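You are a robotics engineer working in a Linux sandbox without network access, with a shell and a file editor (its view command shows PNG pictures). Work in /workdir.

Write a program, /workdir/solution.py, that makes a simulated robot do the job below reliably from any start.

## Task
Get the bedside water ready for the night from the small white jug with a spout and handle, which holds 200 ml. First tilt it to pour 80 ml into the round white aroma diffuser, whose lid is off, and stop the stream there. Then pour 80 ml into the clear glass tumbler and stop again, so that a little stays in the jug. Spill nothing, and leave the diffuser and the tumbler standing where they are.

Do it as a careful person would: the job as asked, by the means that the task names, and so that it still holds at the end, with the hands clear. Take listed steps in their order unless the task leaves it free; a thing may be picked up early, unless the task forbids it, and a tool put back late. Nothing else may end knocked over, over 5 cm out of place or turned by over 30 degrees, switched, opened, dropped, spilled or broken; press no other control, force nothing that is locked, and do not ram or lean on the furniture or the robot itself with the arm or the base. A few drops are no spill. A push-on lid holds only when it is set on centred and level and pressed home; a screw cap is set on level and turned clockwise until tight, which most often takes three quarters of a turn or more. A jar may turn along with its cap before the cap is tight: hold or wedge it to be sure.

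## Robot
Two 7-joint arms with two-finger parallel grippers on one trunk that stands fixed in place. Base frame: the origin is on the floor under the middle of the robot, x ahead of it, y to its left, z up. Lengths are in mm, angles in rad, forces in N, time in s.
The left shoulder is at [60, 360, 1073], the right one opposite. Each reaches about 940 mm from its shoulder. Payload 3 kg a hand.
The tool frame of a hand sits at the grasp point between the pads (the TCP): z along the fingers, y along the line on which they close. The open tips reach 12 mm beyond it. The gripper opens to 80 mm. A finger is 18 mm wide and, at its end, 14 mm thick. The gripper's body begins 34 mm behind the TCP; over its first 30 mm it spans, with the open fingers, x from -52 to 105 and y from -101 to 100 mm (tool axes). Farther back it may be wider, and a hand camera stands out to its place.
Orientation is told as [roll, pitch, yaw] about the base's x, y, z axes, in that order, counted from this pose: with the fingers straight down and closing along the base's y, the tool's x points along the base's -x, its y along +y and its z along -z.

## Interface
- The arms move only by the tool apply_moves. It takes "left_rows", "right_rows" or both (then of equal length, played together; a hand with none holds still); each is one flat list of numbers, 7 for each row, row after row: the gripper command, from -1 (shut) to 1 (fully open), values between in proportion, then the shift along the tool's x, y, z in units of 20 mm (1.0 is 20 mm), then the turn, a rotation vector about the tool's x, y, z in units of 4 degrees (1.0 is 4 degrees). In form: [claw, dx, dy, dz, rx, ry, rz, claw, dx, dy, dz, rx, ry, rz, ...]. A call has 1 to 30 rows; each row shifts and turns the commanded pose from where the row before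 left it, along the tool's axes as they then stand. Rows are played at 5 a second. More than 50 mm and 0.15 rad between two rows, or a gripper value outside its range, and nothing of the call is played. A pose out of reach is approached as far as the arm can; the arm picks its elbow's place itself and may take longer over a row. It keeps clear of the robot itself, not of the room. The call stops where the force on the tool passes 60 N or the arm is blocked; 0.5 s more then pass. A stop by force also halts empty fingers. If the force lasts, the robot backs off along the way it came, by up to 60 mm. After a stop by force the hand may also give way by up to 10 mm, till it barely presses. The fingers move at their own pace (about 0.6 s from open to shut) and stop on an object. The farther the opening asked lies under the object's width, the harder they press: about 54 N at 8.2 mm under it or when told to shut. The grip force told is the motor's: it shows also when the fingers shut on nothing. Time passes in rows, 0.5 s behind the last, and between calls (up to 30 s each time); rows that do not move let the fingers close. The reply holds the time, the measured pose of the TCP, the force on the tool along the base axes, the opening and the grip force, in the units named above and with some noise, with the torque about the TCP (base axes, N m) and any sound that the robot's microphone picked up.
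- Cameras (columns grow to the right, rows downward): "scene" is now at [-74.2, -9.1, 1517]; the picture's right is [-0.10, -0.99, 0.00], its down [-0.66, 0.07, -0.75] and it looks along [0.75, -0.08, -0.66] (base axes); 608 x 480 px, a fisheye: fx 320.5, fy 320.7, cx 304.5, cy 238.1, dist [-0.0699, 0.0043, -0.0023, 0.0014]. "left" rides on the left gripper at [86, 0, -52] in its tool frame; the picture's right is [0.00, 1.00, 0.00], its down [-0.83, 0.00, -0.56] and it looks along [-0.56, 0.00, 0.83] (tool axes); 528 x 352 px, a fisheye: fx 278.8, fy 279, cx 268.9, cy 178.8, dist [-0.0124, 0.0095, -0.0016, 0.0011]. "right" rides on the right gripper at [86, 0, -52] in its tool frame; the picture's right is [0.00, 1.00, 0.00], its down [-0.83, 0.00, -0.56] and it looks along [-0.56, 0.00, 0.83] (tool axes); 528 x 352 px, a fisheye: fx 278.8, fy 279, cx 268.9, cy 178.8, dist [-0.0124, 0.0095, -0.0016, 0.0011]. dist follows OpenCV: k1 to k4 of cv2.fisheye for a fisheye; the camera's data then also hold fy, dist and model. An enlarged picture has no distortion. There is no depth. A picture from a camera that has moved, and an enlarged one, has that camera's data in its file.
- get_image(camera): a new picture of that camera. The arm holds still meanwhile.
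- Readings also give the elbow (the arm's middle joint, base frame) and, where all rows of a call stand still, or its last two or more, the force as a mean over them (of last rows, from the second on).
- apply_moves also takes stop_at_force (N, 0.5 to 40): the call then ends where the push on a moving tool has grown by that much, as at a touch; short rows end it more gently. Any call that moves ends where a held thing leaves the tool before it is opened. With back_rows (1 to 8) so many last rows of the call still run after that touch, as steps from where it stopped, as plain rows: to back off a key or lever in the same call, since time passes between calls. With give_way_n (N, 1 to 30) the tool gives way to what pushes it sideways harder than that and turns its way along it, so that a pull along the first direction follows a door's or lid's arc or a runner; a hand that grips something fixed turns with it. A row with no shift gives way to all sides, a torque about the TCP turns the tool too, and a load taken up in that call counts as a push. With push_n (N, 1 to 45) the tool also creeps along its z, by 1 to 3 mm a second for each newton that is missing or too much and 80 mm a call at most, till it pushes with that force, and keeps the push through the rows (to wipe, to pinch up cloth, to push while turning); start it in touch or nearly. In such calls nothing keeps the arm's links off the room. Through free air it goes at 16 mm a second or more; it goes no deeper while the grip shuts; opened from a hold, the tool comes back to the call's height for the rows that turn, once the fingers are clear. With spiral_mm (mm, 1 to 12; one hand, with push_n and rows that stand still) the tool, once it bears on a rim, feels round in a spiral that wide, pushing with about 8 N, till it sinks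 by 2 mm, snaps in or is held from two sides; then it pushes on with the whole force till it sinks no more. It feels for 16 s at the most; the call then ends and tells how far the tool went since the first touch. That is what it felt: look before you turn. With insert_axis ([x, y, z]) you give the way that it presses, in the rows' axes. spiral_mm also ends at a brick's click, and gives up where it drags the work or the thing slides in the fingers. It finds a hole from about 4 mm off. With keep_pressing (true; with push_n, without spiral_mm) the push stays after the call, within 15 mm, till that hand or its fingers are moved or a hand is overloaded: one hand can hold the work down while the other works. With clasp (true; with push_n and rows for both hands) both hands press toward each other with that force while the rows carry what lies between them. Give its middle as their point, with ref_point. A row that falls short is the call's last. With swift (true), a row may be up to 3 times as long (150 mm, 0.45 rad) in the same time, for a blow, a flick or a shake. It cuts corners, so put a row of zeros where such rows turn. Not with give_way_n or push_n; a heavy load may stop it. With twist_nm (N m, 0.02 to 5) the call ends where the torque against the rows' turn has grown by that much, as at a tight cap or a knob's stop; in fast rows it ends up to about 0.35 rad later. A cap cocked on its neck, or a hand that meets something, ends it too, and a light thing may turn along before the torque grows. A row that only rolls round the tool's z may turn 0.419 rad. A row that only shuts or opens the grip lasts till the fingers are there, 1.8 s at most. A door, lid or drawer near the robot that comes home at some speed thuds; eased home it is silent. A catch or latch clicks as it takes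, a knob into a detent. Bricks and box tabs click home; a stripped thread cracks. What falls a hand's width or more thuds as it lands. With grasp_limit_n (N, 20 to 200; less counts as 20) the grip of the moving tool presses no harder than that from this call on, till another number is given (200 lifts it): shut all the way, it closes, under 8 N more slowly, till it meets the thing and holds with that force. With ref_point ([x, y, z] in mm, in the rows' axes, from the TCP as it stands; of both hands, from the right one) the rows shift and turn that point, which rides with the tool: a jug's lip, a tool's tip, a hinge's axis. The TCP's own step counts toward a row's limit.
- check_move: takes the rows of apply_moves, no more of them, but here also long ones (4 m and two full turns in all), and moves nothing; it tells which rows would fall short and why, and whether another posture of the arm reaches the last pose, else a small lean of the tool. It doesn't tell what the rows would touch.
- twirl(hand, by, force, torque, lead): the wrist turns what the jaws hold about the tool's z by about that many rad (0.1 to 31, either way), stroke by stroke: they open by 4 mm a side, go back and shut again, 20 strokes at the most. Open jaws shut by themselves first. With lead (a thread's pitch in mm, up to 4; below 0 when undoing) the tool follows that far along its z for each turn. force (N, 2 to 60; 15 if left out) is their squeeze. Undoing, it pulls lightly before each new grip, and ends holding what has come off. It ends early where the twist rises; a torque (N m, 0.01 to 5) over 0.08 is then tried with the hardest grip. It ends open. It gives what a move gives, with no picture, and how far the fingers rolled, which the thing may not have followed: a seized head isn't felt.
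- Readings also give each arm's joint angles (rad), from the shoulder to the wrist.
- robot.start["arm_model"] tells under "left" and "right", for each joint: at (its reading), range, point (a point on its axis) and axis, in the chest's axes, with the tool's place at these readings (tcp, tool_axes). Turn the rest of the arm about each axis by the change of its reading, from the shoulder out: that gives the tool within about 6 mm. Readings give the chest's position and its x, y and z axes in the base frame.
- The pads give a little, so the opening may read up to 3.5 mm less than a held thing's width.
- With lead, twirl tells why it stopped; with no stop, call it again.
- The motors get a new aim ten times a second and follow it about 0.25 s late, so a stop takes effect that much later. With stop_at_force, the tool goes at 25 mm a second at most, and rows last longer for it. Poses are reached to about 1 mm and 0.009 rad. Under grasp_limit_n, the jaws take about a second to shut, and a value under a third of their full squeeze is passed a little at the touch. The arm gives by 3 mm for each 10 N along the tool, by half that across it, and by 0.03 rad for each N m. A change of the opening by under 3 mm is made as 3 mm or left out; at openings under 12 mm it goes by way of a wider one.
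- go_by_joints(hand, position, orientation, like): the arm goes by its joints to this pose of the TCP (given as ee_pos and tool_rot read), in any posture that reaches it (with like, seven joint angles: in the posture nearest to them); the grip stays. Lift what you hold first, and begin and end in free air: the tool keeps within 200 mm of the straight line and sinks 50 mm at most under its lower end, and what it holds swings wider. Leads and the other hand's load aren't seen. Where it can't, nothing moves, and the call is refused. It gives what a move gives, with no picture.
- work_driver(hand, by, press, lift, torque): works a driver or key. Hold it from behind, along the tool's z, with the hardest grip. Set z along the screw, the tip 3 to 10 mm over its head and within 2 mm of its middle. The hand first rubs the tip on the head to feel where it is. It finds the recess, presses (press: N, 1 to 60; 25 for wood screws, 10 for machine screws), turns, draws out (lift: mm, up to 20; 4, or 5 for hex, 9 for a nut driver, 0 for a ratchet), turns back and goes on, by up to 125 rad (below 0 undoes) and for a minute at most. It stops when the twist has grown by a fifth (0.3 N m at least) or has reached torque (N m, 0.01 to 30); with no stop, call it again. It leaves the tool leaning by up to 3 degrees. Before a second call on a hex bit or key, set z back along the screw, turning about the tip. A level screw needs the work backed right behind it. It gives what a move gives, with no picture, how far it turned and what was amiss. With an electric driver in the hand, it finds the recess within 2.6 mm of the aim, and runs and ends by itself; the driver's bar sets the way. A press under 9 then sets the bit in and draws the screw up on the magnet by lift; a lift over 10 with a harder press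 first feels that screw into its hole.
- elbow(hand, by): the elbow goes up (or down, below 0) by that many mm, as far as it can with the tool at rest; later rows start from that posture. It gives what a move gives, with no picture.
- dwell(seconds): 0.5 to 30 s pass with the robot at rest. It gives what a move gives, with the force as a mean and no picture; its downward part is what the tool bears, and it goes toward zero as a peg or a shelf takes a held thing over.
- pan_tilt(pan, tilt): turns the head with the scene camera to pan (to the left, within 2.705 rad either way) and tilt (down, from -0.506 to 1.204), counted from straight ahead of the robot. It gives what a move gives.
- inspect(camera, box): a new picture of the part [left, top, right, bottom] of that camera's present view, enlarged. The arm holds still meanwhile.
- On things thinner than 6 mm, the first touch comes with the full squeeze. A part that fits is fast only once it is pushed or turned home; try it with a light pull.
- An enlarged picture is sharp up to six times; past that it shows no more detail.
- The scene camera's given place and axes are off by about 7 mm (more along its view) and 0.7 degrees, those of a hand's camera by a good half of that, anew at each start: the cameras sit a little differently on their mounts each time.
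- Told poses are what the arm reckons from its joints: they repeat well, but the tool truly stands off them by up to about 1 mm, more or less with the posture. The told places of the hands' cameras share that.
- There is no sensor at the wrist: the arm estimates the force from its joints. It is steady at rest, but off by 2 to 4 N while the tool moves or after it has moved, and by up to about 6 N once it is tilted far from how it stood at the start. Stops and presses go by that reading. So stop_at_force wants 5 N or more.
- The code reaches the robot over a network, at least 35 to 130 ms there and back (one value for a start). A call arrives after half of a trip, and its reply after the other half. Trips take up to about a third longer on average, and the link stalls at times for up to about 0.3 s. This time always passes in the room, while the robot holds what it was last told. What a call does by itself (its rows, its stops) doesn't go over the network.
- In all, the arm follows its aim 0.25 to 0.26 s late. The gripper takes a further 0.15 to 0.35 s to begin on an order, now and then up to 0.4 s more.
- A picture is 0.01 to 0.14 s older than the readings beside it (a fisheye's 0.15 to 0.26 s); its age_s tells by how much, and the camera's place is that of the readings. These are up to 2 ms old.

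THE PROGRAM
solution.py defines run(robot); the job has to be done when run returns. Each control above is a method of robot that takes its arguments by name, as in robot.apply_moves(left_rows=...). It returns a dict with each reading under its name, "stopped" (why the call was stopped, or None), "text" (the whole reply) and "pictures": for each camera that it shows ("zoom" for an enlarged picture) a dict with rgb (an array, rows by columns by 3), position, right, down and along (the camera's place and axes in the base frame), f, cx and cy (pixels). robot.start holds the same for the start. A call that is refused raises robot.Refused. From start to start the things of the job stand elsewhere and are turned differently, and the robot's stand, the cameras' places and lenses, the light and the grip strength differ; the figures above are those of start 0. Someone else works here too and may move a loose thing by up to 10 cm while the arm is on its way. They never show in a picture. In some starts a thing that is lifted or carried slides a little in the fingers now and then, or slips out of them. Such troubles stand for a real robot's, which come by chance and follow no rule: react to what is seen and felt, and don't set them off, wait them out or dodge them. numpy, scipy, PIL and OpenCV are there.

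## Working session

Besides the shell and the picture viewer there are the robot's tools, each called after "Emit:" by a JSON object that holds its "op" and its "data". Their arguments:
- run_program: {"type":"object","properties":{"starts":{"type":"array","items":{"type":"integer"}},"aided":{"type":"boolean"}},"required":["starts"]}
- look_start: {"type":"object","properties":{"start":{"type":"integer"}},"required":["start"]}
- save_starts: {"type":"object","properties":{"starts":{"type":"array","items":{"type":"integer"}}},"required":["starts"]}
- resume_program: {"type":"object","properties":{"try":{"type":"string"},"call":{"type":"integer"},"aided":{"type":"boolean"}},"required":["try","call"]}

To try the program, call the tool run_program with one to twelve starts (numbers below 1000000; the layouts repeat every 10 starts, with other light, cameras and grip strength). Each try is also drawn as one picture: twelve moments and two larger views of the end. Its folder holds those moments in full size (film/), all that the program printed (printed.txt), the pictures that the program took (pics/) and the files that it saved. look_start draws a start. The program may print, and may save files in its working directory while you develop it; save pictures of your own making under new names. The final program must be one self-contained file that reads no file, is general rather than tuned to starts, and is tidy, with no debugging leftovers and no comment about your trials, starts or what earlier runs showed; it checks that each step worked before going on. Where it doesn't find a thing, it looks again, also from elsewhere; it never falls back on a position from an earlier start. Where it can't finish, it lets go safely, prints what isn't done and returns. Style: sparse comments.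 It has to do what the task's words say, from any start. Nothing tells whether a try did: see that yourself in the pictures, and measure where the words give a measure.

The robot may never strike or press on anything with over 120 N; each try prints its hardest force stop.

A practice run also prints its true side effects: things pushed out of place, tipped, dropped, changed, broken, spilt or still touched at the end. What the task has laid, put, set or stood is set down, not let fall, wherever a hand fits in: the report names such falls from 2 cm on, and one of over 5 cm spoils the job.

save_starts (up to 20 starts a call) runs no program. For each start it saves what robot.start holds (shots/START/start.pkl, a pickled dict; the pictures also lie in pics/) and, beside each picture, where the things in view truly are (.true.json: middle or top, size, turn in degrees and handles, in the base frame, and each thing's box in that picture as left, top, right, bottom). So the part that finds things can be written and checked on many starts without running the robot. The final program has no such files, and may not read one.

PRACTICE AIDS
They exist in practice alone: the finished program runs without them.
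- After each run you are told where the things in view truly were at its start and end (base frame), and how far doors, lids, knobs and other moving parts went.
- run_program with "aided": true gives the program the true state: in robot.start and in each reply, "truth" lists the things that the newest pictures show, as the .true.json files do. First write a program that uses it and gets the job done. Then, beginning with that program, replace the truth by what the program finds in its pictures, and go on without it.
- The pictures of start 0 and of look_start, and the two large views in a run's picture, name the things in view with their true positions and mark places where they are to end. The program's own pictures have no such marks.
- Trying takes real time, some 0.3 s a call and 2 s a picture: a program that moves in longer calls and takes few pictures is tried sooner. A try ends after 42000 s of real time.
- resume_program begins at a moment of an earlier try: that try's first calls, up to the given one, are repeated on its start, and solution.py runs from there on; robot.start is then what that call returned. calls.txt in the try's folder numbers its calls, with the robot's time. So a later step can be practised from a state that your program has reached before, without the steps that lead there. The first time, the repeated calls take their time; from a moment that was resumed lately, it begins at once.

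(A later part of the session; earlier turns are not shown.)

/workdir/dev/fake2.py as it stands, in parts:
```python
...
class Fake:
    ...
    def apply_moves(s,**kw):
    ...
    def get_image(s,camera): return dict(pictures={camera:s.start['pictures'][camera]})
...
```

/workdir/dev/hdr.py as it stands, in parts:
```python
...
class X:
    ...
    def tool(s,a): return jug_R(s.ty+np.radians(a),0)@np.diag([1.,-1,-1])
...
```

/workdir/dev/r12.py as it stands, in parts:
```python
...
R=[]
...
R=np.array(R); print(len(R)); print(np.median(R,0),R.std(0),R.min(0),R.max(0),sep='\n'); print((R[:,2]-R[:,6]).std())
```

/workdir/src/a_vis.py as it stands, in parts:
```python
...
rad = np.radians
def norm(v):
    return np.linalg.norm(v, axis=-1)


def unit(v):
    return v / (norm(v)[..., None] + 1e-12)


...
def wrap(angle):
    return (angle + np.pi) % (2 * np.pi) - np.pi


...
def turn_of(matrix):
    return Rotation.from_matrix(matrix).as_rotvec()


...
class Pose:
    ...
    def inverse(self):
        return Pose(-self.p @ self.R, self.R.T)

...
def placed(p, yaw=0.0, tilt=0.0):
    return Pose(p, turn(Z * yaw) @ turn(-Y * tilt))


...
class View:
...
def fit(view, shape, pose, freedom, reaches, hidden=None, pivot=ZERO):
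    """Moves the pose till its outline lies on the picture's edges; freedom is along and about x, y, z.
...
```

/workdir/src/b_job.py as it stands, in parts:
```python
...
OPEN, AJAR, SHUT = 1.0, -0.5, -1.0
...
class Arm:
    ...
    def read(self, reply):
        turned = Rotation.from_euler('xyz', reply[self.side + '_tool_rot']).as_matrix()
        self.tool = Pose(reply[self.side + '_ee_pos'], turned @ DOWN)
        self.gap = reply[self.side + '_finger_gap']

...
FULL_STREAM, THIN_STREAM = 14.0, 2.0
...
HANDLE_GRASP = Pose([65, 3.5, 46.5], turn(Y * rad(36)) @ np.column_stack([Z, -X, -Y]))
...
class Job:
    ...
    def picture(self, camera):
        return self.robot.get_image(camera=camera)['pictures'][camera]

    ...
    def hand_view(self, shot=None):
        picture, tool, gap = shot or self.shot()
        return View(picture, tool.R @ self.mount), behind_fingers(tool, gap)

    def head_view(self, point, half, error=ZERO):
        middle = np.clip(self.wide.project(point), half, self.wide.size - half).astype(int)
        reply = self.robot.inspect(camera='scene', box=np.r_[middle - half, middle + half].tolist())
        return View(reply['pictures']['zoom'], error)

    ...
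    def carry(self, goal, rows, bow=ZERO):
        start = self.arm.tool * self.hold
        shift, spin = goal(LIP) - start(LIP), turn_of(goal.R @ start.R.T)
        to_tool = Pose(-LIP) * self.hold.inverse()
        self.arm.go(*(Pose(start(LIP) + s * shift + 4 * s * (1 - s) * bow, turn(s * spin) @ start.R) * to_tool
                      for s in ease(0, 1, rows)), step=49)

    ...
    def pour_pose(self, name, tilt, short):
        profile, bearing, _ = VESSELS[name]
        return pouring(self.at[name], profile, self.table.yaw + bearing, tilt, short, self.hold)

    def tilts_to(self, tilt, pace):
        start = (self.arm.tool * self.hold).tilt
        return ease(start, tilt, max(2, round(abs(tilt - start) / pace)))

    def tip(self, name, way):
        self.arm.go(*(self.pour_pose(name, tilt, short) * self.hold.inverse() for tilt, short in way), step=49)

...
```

```bash
cd /workdir; cat $(ls -d runs/*_start47 | tail -1)/trace.txt
```

```text
pic None None None None None [447.0, -174.0, 646.0] 2 180.0
taken ['stopped', 'text', 'taken', 'truth', 'pictures']
pic None None None None None [447.0, -174.0, 646.0] 2 180.0
pic None None None None None [447.0, -174.0, 646.0] 2 180.0
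pic None None None None None [447.0, -174.0, 646.0] 2 180.0
pic None None None None None [447.0, -174.0, 646.0] 2 180.0
pic None None None None None [447.0, -174.0, 646.0] 2 180.0
pic None None None None None [447.0, -174.0, 646.0] 2 180.0
pic None None None None None [447.0, -174.0, 646.0] 2 180.0
pic None None None None None [447.0, -174.0, 646.0] 2 180.0
pic None None None None None [447.0, -174.0, 646.0] 2 180.0
pic None None None None None [447.0, -174.0, 646.0] 2 180.0
pic None None None None None [447.0, -174.0, 646.0] 2 180.0
pic None None None None None [447.0, -174.0, 646.0] 2 180.0
pic None None None None None [447.0, -174.0, 646.0] 2 180.0
pic None None None None None [447.0, -174.0, 646.0] 2 180.0
pic None None None None None [447.0, -174.0, 646.0] 2 180.0
pic None None None None None [447.0, -174.0, 646.0] 2 180.0
pic None None None None None [447.0, -174.0, 646.0] 2 180.0
pic None None None None None [447.0, -174.0, 646.0] 2 180.0
pic None None None None None [447.0, -174.0, 646.0] 2 180.0
pic None None None None None [447.0, -174.0, 646.0] 2 180.0
pic None None None None None [447.0, -174.0, 646.0] 2 180.0
pic None None None None None [447.0, -174.0, 646.0] 2 180.0
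pic None None None None None [447.0, -174.0, 646.0] 2 180.0
pic None None None None None [447.0, -174.0, 646.0] 2 180.0
pic None None None None None [447.0, -174.0, 646.0] 2 180.0
pic None None None None None [447.0, -174.0, 646.0] 2 180.0
pic None None None None None [447.0, -174.0, 646.0] 2 180.0
pic None None None None None [447.0, -174.0, 646.0] 2 180.0
pic None None None None None [447.0, -174.0, 646.0] 2 180.0
pic None None None None None [447.0, -174.0, 646.0] 2 180.0
pic None None None None None [447.0, -174.0, 646.0] 2 180.0
pic None None None None None [447.0, -174.0, 646.0] 2 180.0
pic None None None None None [447.0, -174.0, 646.0] 2 180.0
pic None None None None None [447.0, -174.0, 646.0] 2 180.0
pic None None None None None [447.0, -174.0, 646.0] 2 180.0
pic None None None None None [447.0, -174.0, 646.0] 2 180.0
pic None None None None None [447.0, -174.0, 646.0] 2 180.0
pic None None None None None [447.0, -174.0, 646.0] 2 180.0
pic None None None None None [447.0, -174.0, 646.0] 2 180.0
pic None None None None None [447.0, -174.0, 646.0] 2 180.0
pic None None None None None [447.0, -174.0, 646.0] 2 180.0
pic None None None None None [447.0, -174.0, 646.0] 2 180.0
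pic None None None None None [447.0, -174.0, 646.0] 2 180.0
pic None None None None None [447.0, -174.0, 646.0] 2 180.0
pic None None None None None [447.0, -174.0, 646.0] 2 180.0
pic None None None None None [447.0, -174.0, 646.0] 2 180.0
pic None None None None None [447.0, -174.0, 646.0] 2 180.0
pic None None None None None [447.0, -174.0, 646.0] 2 180.0
pic None None None None None [447.0, -174.0, 646.0] 2 180.0
pic None None None None None [447.0, -174.0, 646.0] 2 180.0
pic None None None None None [447.0, -174.0, 646.0] 2 180.0
pic None None None None None [447.0, -174.0, 646.0] 2 180.0
pic None None None None None [447.0, -174.0, 646.0] 2 180.0
pic None None None None None [447.0, -174.0, 646.0] 2 180.0
pic None None None None None [447.0, -174.0, 646.0] 2 180.0
pic None None None None None [447.0, -174.0, 646.0] 2 180.0
pic None None None None None [447.0, -174.0, 646.0] 2 180.0
pic None None None None None [447.0, -174.0, 646.0] 2 180.0
pic None None None None None [447.0, -174.0, 646.0] 2 180.0
dwell 61.5 8.4 28.6 [1.6, -1.4, -7.3] [0.09, 0.49, 0.16] [447.0, -174.0, 646.0] 2 180.0
```

```bash
cd /workdir; cat > dev/z_state.py <<'E'


_F=open('trace.txt','w')
def _truth(r): return {t['name']:t for t in r.get('truth') or []}
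_KNOWN={47:dict(d=(663,-160),t=(438,-8),yaw=45,z=492,mount=(4.91,.61,1.09)),46:dict(d=(662,-66),t=(419,58),yaw=44,z=503,mount=(1.58,-1.28,-3.1))}
def _state(robot):
    j=Job(robot); T=_truth(robot.get_image(camera='right'))
    K=min(_KNOWN.values(),key=lambda k:norm(np.array(k['t'])-T['tumbler']['centre'][:2]))
    j.mount=np.array(K['mount']); z=K['z']
    j.table=placed([*K['d'],z],rad(K['yaw']))*Pose([29-228,104,0])
    j.at={'diffuser':placed([*K['d'],z]),'tumbler':placed([*K['t'],z])}
    g=j.arm.tool*HANDLE_GRASP.inverse(); j.at['jug']=placed([*g.p[:2],z],g.yaw)
    j.arm.claw=SHUT if j.arm.gap<14 else AJAR
    j.hold=HANDLE_GRASP.inverse()
    return j
def _look(j,tag):
    r=j.robot.get_image(camera='right'); t=_truth(r).get('milk jug',{}); T=j.arm.tool
    v,hid=j.hand_view((r['pictures']['right'],T,j.arm.gap)); HG=HANDLE_GRASP
    G=[T*j.hold]+[T*Pose([dx,0,0])*HG.inverse()*placed(HG.p,0,rad(sl))*Pose(-HG.p) for dx,sl in product((-4,0,4,8),(-5,0,5,10))]
    jug,q=max((fit(v,held_jug_shape,g,[3,3,3,.1,.1,.1],(8,5,3,1.5,1,.7),hid,HG.p) for g in G),key=lambda f:f[1])
    j.hold=T.inverse()*jug; g=j.hold.inverse()
    print(tag,'q',round(q,2),'tilt',round(np.degrees(jug.tilt),1),'seat',g.p.round(1),'rot',np.degrees(turn_of(g.R@HG.R.T)).round(1),'gap',j.arm.gap,'true',t.get('centre'),t.get('tilt'),t.get('yaw'),file=_F,flush=True)
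    return jug
E
cat > dev/z_x1.py <<'E'
def run(robot):
    j=_state(robot); start=_look(j,'start')
    ready=j.pour_pose('diffuser',0,FULL_STREAM)
    for k in range(1,7):
        s=k/6; j.carry(placed(start.p*(1-s)+s*ready.p,start.yaw+s*wrap(ready.yaw-start.yaw)),4); _look(j,f'seg{k}')
    for t in (10,19,28):
        j.tip('diffuser',[(a,FULL_STREAM) for a in j.tilts_to(rad(t),rad(3))]); _look(j,f'tilt{t}')
E
cat src/a_vis.py src/b_job.py dev/z_state.py dev/z_x1.py > solution.py
```

```text
(no output)
```

Emit:
{"op": "resume_program", "data": {"try": "022_start47", "call": 30, "aided": true}}

```text
start 47: the program ran to its end; ended at 74 s after 20 calls; force stops 0; side effects: spilled 4 ml or g; milk jug is still touched; something was spilt; picture: runs/025_start47/film.png
truly, at the start (base frame, mm): milk jug middle [483.0, -121.0, 542.0], turned 45.0 degrees; aroma diffuser middle [663.0, -160.0, 568.0], turned -135.0 degrees; tumbler middle [438.0, -8.0, 538.0], turned 129.0 degrees; fan head middle [625.0, 32.0, 714.0], turned to -0.0 degrees (shut 0.0, open 25.0); fan rotor middle [638.0, 19.0, 714.0], turned to -0.0 degrees (shut 0.0, open 360.0); desk fan plug middle [635.0, 221.0, 583.0], turned -45.0 degrees; desk fan middle [569.0, 71.0, 581.0], turned 45.0 degrees; fan off button middle [513.0, 85.0, 515.0], slid to -0.0 (shut 0.0, open 3.0); fan low button middle [516.0, 60.0, 515.0], slid to -0.0 (shut 0.0, open 3.0); fan high button middle [523.0, 39.0, 515.0], slid to -0.0 (shut 0.0, open 3.0); desk fan cord middle [599.0, 196.0, 509.0]; diffuser lid middle [711.0, 49.0, 512.0], turned -135.0 degrees; parcel scale tare button middle [633.0, -252.0, 516.0], slid to -0.0 (shut 0.0, open 3.0)
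truly, at the end (base frame, mm): milk jug middle [579.0, -181.0, 673.0], turned -166.0 degrees; aroma diffuser middle [663.0, -160.0, 568.0], turned -135.0 degrees; tumbler middle [438.0, -8.0, 538.0], turned 129.0 degrees; parcel scale middle [645.0, -175.0, 508.0], turned -121.0 degrees; fan rotor middle [638.0, 19.0, 714.0], turned to -0.0 degrees (shut 0.0, open 360.0); fan head middle [625.0, 32.0, 714.0], turned to -0.0 degrees (shut 0.0, open 25.0); jar candle middle [795.0, -132.0, 540.0], turned -135.0 degrees; top bedside drawer middle [541.0, -134.0, 375.0], slid to 33.0 (shut 0.0, open 292.0); desk fan middle [569.0, 71.0, 581.0], turned 45.0 degrees; diffuser lid middle [711.0, 49.0, 512.0], turned -135.0 degrees; desk fan plug middle [635.0, 221.0, 583.0], turned -45.0 degrees; desk fan cord middle [599.0, 196.0, 509.0]
truly, parts that move: fan head turns from 0 (shut) to 25 (open) degrees: -0 at the start, -0 to -0 on the way, -0 at the end; fan rotor turns from 0 (shut) to 360 (open) degrees: -0 at the start, -0 to -0 on the way, -0 at the end; fan off button slides from 0 (shut) to 3 (open) mm: -0 at the start, -0 to -0 on the way, -0 at the end; fan low button slides from 0 (shut) to 3 (open) mm: -0 at the start, -0 to -0 on the way, -0 at the end; fan high button slides from 0 (shut) to 3 (open) mm: -0 at the start, -0 to -0 on the way, -0 at the end; parcel scale tare button slides from 0 (shut) to 3 (open) mm: -0 at the start, -0 to -0 on the way, -0 at the end; top bedside drawer slides from 0 (shut) to 292 (open) mm: 33 at the start, 33 to 33 on the way, 33 at the end; middle bedside drawer slides from 0 (shut) to 292 (open) mm: 0 at the start, 0 to 0 on the way, 0 at the end
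```

```bash
cd /workdir; cat $(ls -d runs/*_start47 | tail -1)/trace.txt
```

```text
start q 0.97 tilt 1.3 seat [63.5  3.9 47.8] rot [-0.5 -0.2  0.5] gap 8.4 true [447.0, -174.0, 646.0] 2 180.0
seg1 q 0.98 tilt -0.3 seat [63.6  4.1 47.8] rot [-0.4 -0.1  0.6] gap 8.4 true [471.0, -174.0, 651.0] 0 -178.0
seg2 q 0.99 tilt 2.2 seat [63.   3.3 47.1] rot [-2.2  1.6 -3.6] gap 8.6 true [495.0, -172.0, 654.0] 2 -172.0
seg3 q 0.98 tilt -0.7 seat [64.   4.2 47.3] rot [-2.4  1.1 -3.1] gap 8.6 true [522.0, -174.0, 660.0] 1 -174.0
seg4 q 0.98 tilt -0.1 seat [64.   4.4 47.7] rot [-2.3  1.  -3.2] gap 8.6 true [545.0, -176.0, 665.0] 1 -171.0
seg5 q 0.97 tilt 0.1 seat [64.   4.2 47.5] rot [-2.4  1.2 -3.3] gap 8.6 true [570.0, -176.0, 671.0] 0 -169.0
seg6 q 0.99 tilt -0.4 seat [64.3  4.2 47.4] rot [-2.4  1.  -3.2] gap 8.6 true [596.0, -176.0, 676.0] 1 -167.0
tilt10 q 0.98 tilt 9.8 seat [64.3  4.2 47.5] rot [-2.5  0.9 -3.1] gap 8.6 true [587.0, -178.0, 682.0] 10 -167.0
tilt19 q 0.97 tilt 18.9 seat [65.1  5.2 48.3] rot [-2.5  0.5 -2.7] gap 8.6 true [583.0, -179.0, 680.0] 19 -167.0
tilt28 q 0.98 tilt 28.1 seat [63.8  3.9 47.5] rot [-2.4  0.9 -3. ] gap 8.6 true [579.0, -181.0, 673.0] 28 -166.0
```

```bash
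cd /workdir; cat > dev/z_x2.py <<'E'
def run(robot):
    j=_state(robot); start=_look(j,'start')
    ready=j.pour_pose('diffuser',0,FULL_STREAM); d=unit(ready.p-start.p)@j.arm.tool.R
    def step(mm,n=1):
        r=robot.apply_moves(right_rows=[-1,*(d*mm/20/n),0,0,0]*n); j.arm.read(r); t=_truth(r).get('milk jug',{})
        print(r['clock'],r['right_ee_pos'],r['right_tool_rot'],r['right_finger_gap'],r['right_grip_force'],r['right_force'],r['right_ft_torque'],t.get('centre'),t.get('tilt'),t.get('yaw'),list(r['pictures']),r['stopped'],file=_F,flush=True)
        return r,t
    r,t0=step(22,3); print(r['text'],file=_F)
    for k in range(26):
        r,t=step(1.2); 
        if 'right' in r['pictures']: r['pictures']['right']['rgb']
        t=_truth(robot.get_image(camera='right')).get('milk jug',{}); print('    ',t.get('centre'),t.get('tilt'),t.get('yaw'),file=_F)
        if k==0: t0=t
        if abs(wrap(rad(t['yaw']-t0['yaw'])))>rad(1.5) or abs(t['tilt']-t0['tilt'])>1.5 or r['right_grip_force']<25:
            print(r['text'],file=_F)
            for _ in range(6):
                t=_truth(robot.get_image(camera='right')).get('milk jug',{}); print('    ',t.get('centre'),t.get('tilt'),t.get('yaw'),file=_F)
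            break
    for k in range(3): step(1.2)
    _look(j,'end')
    j.wide=View(j.picture('scene')); j.head_view(j.at['jug'].p+50*Z,50)
E
cat src/a_vis.py src/b_job.py dev/z_state.py dev/z_x2.py > solution.py; cat runs/012_start2[159]/printed.txt | cut -c1-120
```

```text
grip 62.6 41.1
g 13.9 tilt 0 c [20. -1. 30.] gap 62.6
12 15.3 tilt 4 c [19. -1. 33.] gap 62.1
st 17.4 tilt 6 c [18.  0. 34.] gap 62.1
150 20.2 tilt 7 c [18. -0. 36.] gap 61.5
a 22.6 tilt 7 c [18. -1. 38.] gap 60.9
b 24.9 tilt 7 c [18.  0. 38.] gap 60.9
a 27.3 tilt 7 c [18. -1. 38.] gap 60.9
b 29.7 tilt 7 c [18. -0. 38.] gap 60.9
a 32.0 tilt 7 c [18.  0. 37.] gap 60.9
b 34.4 tilt 7 c [18. -0. 38.] gap 60.9
a 36.8 tilt 7 c [18. -0. 38.] gap 60.9
b 39.1 tilt 7 c [18. -0. 37.] gap 60.9
r 43.5 tilt 7 c [18. -1. 38.] gap 60.7
grip 79.7 0.1
grip 62.9 32.1
g 13.7 tilt 0 c [20.  0. 30.] gap 62.9
12 15.0 tilt 0 c [20. -1. 29.] gap 62.9
st 16.9 tilt 0 c [20. -0. 29.] gap 62.9
150 19.6 tilt 0 c [20.  0. 30.] gap 62.9
a 22.0 tilt 0 c [19.  0. 30.] gap 62.9
b 24.3 tilt 0 c [20. -0. 29.] gap 62.9
a 26.6 tilt 0 c [20. -0. 33.] gap 61.8
b 28.9 tilt 0 c [20.  1. 33.] gap 61.8
a 31.2 tilt 1 c [20. -0. 33.] gap 61.8
b 34.2 tilt 0 c [20. -1. 36.] gap 60.8
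a 36.5 tilt 0 c [21. -1. 36.] gap 60.8
b 38.8 tilt 0 c [19. -1. 35.] gap 60.8
r 43.6 tilt 1 c [20.  0. 36.] gap 60.8
grip 80.0 0.0
grip 62.3 50.0
g 13.6 tilt 0 c [-21.  -1.  30.] gap 62.3
12 14.7 tilt 1 c [-20.  -1.  30.] gap 62.3
st 15.9 tilt 0 c [-20.  -1.  30.] gap 62.3
150 18.6 tilt 0 c [-20.  -1.  30.] gap 62.3
a 21.4 tilt 2 c [-19.  -1.  36.] gap 60.7
b 23.8 tilt 2 c [-18.  -0.  36.] gap 60.7
a 26.1 tilt 2 c [-19.  -2.  36.] gap 60.7
b 28.4 tilt 3 c [-19.  -1.  36.] gap 60.7
a 30.7 tilt 2 c [-19.  -1.  36.] gap 60.7
b 33.1 tilt 2 c [-20.  -1.  37.] gap 60.7
a 35.4 tilt 3 c [-19.  -1.  37.] gap 60.7
b 37.7 tilt 3 c [-19.  -1.  37.] gap 60.7
r 45.0 tilt 2 c [-19.   0.  37.] gap 60.7
grip 79.9 0.0
```

Emit:
{"op": "resume_program", "data": {"try": "022_start47", "call": 30, "aided": true}}

```text
start 47: the program ran to its end; ended at 70 s after 35 calls; force stops 0; side effects: spilled 4 ml or g; milk jug is still touched; something was spilt; picture: runs/026_start47/film.png
truly, at the start (base frame, mm): milk jug middle [483.0, -121.0, 542.0], turned 45.0 degrees; aroma diffuser middle [663.0, -160.0, 568.0], turned -135.0 degrees; tumbler middle [438.0, -8.0, 538.0], turned 129.0 degrees; fan head middle [625.0, 32.0, 714.0], turned to -0.0 degrees (shut 0.0, open 25.0); fan rotor middle [638.0, 19.0, 714.0], turned to -0.0 degrees (shut 0.0, open 360.0); desk fan plug middle [635.0, 221.0, 583.0], turned -45.0 degrees; desk fan middle [569.0, 71.0, 581.0], turned 45.0 degrees; fan off button middle [513.0, 85.0, 515.0], slid to -0.0 (shut 0.0, open 3.0); fan low button middle [516.0, 60.0, 515.0], slid to -0.0 (shut 0.0, open 3.0); fan high button middle [523.0, 39.0, 515.0], slid to -0.0 (shut 0.0, open 3.0); desk fan cord middle [599.0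, 196.0, 509.0]; diffuser lid middle [711.0, 49.0, 512.0], turned -135.0 degrees; parcel scale tare button middle [633.0, -252.0, 516.0], slid to -0.0 (shut 0.0, open 3.0)
truly, at the end (base frame, mm): milk jug middle [482.0, -173.0, 654.0], turned -178.0 degrees; aroma diffuser middle [663.0, -160.0, 568.0], turned -135.0 degrees; tumbler middle [438.0, -8.0, 538.0], turned 129.0 degrees; aroma diffuser power button middle [624.0, -108.0, 568.0], slid to -0.0 (shut 0.0, open 3.0); parcel scale tare button middle [633.0, -252.0, 516.0], slid to -0.0 (shut 0.0, open 3.0); parcel scale middle [645.0, -175.0, 508.0], turned -121.0 degrees; fan high button middle [523.0, 39.0, 515.0], slid to -0.0 (shut 0.0, open 3.0); fan rotor middle [638.0, 19.0, 714.0], turned to -0.0 degrees (shut 0.0, open 360.0); fan head middle [625.0, 32.0, 714.0], turned to -0.0 degrees (shut 0.0, open 25.0); top bedside drawer middle [541.0, -134.0, 375.0], slid to 33.0 (shut 0.0, open 292.0); desk fan middle [569.0, 71.0, 581.0], turned 45.0 degrees; jar candle middle [795.0, -132.0, 540.0], turned -135.0 degrees; diffuser lid middle [711.0, 49.0, 512.0], turned -135.0 degrees; desk fan cord middle [599.0, 196.0, 509.0]; desk fan plug middle [635.0, 221.0, 583.0], turned -45.0 degrees; middle bedside drawer middle [567.0, -108.0, 231.0], slid to 0.0 (shut 0.0, open 292.0)
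truly, parts that move: fan head turns from 0 (shut) to 25 (open) degrees: -0 at the start, -0 to -0 on the way, -0 at the end; fan rotor turns from 0 (shut) to 360 (open) degrees: -0 at the start, -0 to -0 on the way, -0 at the end; fan off button slides from 0 (shut) to 3 (open) mm: -0 at the start, -0 to -0 on the way, -0 at the end; fan low button slides from 0 (shut) to 3 (open) mm: -0 at the start, -0 to -0 on the way, -0 at the end; fan high button slides from 0 (shut) to 3 (open) mm: -0 at the start, -0 to -0 on the way, -0 at the end; parcel scale tare button slides from 0 (shut) to 3 (open) mm: -0 at the start, -0 to -0 on the way, -0 at the end; top bedside drawer slides from 0 (shut) to 292 (open) mm: 33 at the start, 33 to 33 on the way, 33 at the end; middle bedside drawer slides from 0 (shut) to 292 (open) mm: 0 at the start, 0 to 0 on the way, 0 at the end
```

```bash
cd /workdir; cat $(ls -d runs/*_start47 | tail -1)/trace.txt; ls $(ls -d runs/*_start47 | tail -1)/pics | grep png | tr '\n' ' '
```

```text
start q 0.97 tilt 1.3 seat [63.5  3.9 47.8] rot [-0.5 -0.2  0.5] gap 8.4 true [447.0, -174.0, 646.0] 2 180.0
58.6 [423.2, -177.5, 649.0] [1.583, 0.967, 0.014] 8.4 28.6 [1.4, 0.5, -7.2] [0.11, 0.42, 0.27] [469.0, -174.0, 650.0] 2 180.0 [] None
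clock: 58.6
left_ee_pos: [430.2, 189.9, 1089.1]
left_tool_rot: [-0.002, 0.0, 0.002]
left_force: [0.4, -1.2, 1.4]
left_ft_torque: [0.12, 0.04, 0.19]
left_finger_gap: 80.0
left_grip_force: 0.1
left_joint angles: [0.356, -0.445, 0.068, 2.477, 0.033, 1.108, 0.405]
left_elbow: [0.1, 376.1, 1394.1]
right_ee_pos: [423.2, -177.5, 649.0]
right_tool_rot: [1.583, 0.967, 0.014]
right_force: [1.4, 0.5, -7.2]
right_ft_torque: [0.11, 0.42, 0.27]
right_finger_gap: 8.4
right_grip_force: 28.6
right_joint angles: [-0.763, 1.337, 0.527, 2.11, 0.988, 1.009, -0.529]
right_elbow: [323.2, -554.0, 1077.0]
right joints allow a turn about the tool's z of: [2.618, -3.491]
chest position: [0.0, -0.1, 1073.0]
chest axes: [[1.0, 0.0, -0.0001], [0.0, 1.0, 0.0001], [0.0001, -0.0001, 1.0]]
head pan, tilt: [-0.099, 0.949]
59.3 [424.1, -177.6, 649.1] [1.583, 0.967, 0.014] 8.4 29.3 [1.8, 0.6, -7.0] [0.05, 0.45, 0.34] [470.0, -174.0, 651.0] 2 180.0 [] None
     [470.0, -174.0, 651.0] 2 180.0
60.1 [425.7, -176.7, 649.2] [1.583, 0.969, 0.014] 8.4 28.8 [1.3, 0.4, -7.9] [0.18, 0.45, 0.27] [471.0, -173.0, 651.0] 2 180.0 [] None
     [471.0, -173.0, 651.0] 2 180.0
60.9 [426.5, -177.2, 649.4] [1.583, 0.967, 0.014] 8.4 29.3 [0.5, -0.8, -7.6] [0.14, 0.48, 0.21] [472.0, -174.0, 651.0] 2 180.0 [] None
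     [472.0, -174.0, 651.0] 2 180.0
61.7 [427.5, -177.6, 649.6] [1.583, 0.967, 0.014] 8.4 28.7 [1.3, -1.2, -8.0] [0.18, 0.53, 0.29] [473.0, -174.0, 651.0] 2 180.0 [] None
     [473.0, -174.0, 651.0] 2 180.0
62.5 [428.4, -177.7, 649.9] [1.583, 0.967, 0.014] 8.4 29.1 [1.3, -1.2, -7.6] [0.14, 0.54, 0.26] [474.0, -174.0, 652.0] 2 180.0 [] None
     [474.0, -174.0, 652.0] 2 180.0
63.3 [430.2, -177.5, 650.0] [1.583, 0.969, 0.014] 8.4 29.3 [0.7, -0.5, -7.0] [0.06, 0.56, 0.24] [476.0, -174.0, 651.0] 2 180.0 [] None
     [476.0, -174.0, 651.0] 2 180.0
64.1 [431.2, -177.6, 650.3] [1.583, 0.967, 0.014] 8.4 29.1 [0.5, -1.3, -6.4] [0.02, 0.55, 0.18] [477.0, -174.0, 652.0] 2 180.0 [] None
     [477.0, -174.0, 652.0] 2 180.0
64.9 [432.1, -176.8, 650.4] [1.583, 0.969, 0.014] 8.4 29.7 [0.6, -1.1, -5.3] [-0.18, 0.54, 0.18] [478.0, -173.0, 652.0] 2 180.0 [] None
     [478.0, -173.0, 652.0] 2 180.0
65.8 [433.9, -176.9, 650.7] [1.583, 0.969, 0.014] 8.4 28.9 [0.1, -1.5, -5.2] [-0.2, 0.5, 0.13] [479.0, -173.0, 652.0] 2 180.0 [] None
     [479.0, -173.0, 652.0] 2 180.0
66.6 [434.6, -177.4, 650.8] [1.583, 0.969, 0.014] 21.8 2.5 [0.8, -1.3, -6.1] [-0.14, 0.44, 0.11] [472.0, -173.0, 630.0] 36 -180.0 [] None
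     [471.0, -173.0, 628.0] 38 -180.0
clock: 66.6
left_ee_pos: [430.3, 189.9, 1089.1]
left_tool_rot: [-0.002, 0.0, 0.002]
left_force: [0.4, -1.3, 1.6]
left_ft_torque: [0.12, 0.03, 0.18]
left_finger_gap: 80.0
left_grip_force: 0.0
left_joint angles: [0.356, -0.445, 0.068, 2.477, 0.033, 1.108, 0.405]
left_elbow: [0.1, 376.1, 1394.1]
right_ee_pos: [434.6, -177.4, 650.8]
right_tool_rot: [1.583, 0.969, 0.014]
right_force: [0.8, -1.3, -6.1]
right_ft_torque: [-0.14, 0.44, 0.11]
right_finger_gap: 21.8
right_grip_force: 2.5
right_joint angles: [-0.754, 1.333, 0.536, 2.087, 0.988, 1.016, -0.504]
right_elbow: [324.9, -551.1, 1077.9]
right joints allow a turn about the tool's z of: [2.618, -3.491]
chest position: [0.0, 0.0, 1073.0]
chest axes: [[1.0, 0.0, -0.0001], [0.0, 1.0, 0.0], [0.0001, 0.0, 1.0]]
head pan, tilt: [-0.099, 0.949]
     [470.0, -173.0, 627.0] 40 -180.0
     [479.0, -173.0, 653.0] 5 -180.0
     [479.0, -173.0, 650.0] 6 -179.0
     [479.0, -172.0, 652.0] 3 -179.0
     [479.0, -172.0, 653.0] 3 -178.0
     [479.0, -172.0, 653.0] 3 -178.0
67.8 [435.9, -177.2, 651.2] [1.583, 0.966, 0.014] 8.6 29.0 [0.7, -0.2, -6.7] [0.0, 0.49, 0.14] [480.0, -172.0, 653.0] 3 -178.0 [] None
68.5 [437.2, -177.4, 651.6] [1.583, 0.966, 0.014] 8.6 28.9 [0.4, -0.3, -6.4] [-0.05, 0.48, 0.08] [481.0, -172.0, 654.0] 3 -178.0 [] None
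69.3 [438.1, -177.5, 651.8] [1.583, 0.966, 0.014] 8.6 29.0 [-0.6, -0.8, -7.2] [0.02, 0.51, 0.03] [482.0, -173.0, 654.0] 3 -178.0 [] None
end q 0.98 tilt 2.9 seat [62.9  4.3 46. ] rot [-1.5  1.6 -0.8] gap 8.6 true [482.0, -173.0, 654.0] 3 -178.0
040_right.png 041_right.png 044_right.png 047_right.png 049_right.png 051_right.png 053_right.png 055_right.png 057_right.png 059_right.png 062_right.png 064_right.png 065_right.png 066_right.png 067_right.png 068_right.png 069_right.png 070_right.png 074_right.png 075_scene.png 076_zoom.png 
```

```bash
cd /workdir && cat src/a_vis.py src/b_job.py > solution.py && md5sum solution.py && wc -l src/*.py && ls dev runs | head -150
```

```text
ef245978cdb976b691825c0d93bcb296  solution.py
  461 src/a_vis.py
  567 src/b_job.py
 1028 total
dev:
a_vis_016.py
a_vis_021.py
a_vis_022.py
a_vis_old.py
b_job_016.py
b_job_021.py
b_job_022.py
base.py
curve.pkl
digits.txt
e1.py
e2.py
e3.py
e4.py
e5.py
e6.py
e7.py
e8.py
e8a.py
e9.py
fake.py
fake2.py
geo.py
hdr.py
holds.pkl
k1.py
k2.py
k3.py
k4.py
k5.py
k6.py
labels.pkl
log.py
mont.py
mounts.pkl
offs.pkl
p1.py
p10.py
p2.py
p3.py
p4.py
p5.py
p6.py
p7.py
p8.py
p9.py
patches.pkl
pv.py
q1.py
q10.py
q11.py
q12.py
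q2.py
q3.py
q4.py
q5.py
q6.py
q7.py
q8.py
q9.py
r1.py
r10.py
r11.py
r12.py
r13.py
r14.py
r15.py
r16.py
r16b.py
r17.py
r18.py
r19.py
r2.py
r20.py
r3.py
r4.py
r5.py
r6.py
r7.py
r8.py
r9.py
s1.py
util.py
z_burst.py
z_deep.py
z_log.py
z_rel.py
z_rel2.py
z_rest.py
z_state.py
z_var.py
z_x1.py
z_x2.py

runs:
002_start1
003_start0
004_start0
005_start0
006_start0
007_start0
008_start0
009_start0
010_start21
010_start22
010_start23
011_start20
011_start21
011_start22
011_start23
011_start24
011_start25
011_start26
011_start27
011_start28
011_start29
012_start21
012_start25
012_start26
012_start29
013_start21
013_start25
013_start26
013_start27
013_start28
013_start29
014_start20
014_start21
014_start22
014_start23
014_start24
014_start25
014_start26
014_start27
014_start28
014_start29
015_start25
015_start27
015_start29
016_start30
016_start31
016_start32
016_start33
016_start34
016_start35
016_start36
016_start37
016_start38
016_start39
```

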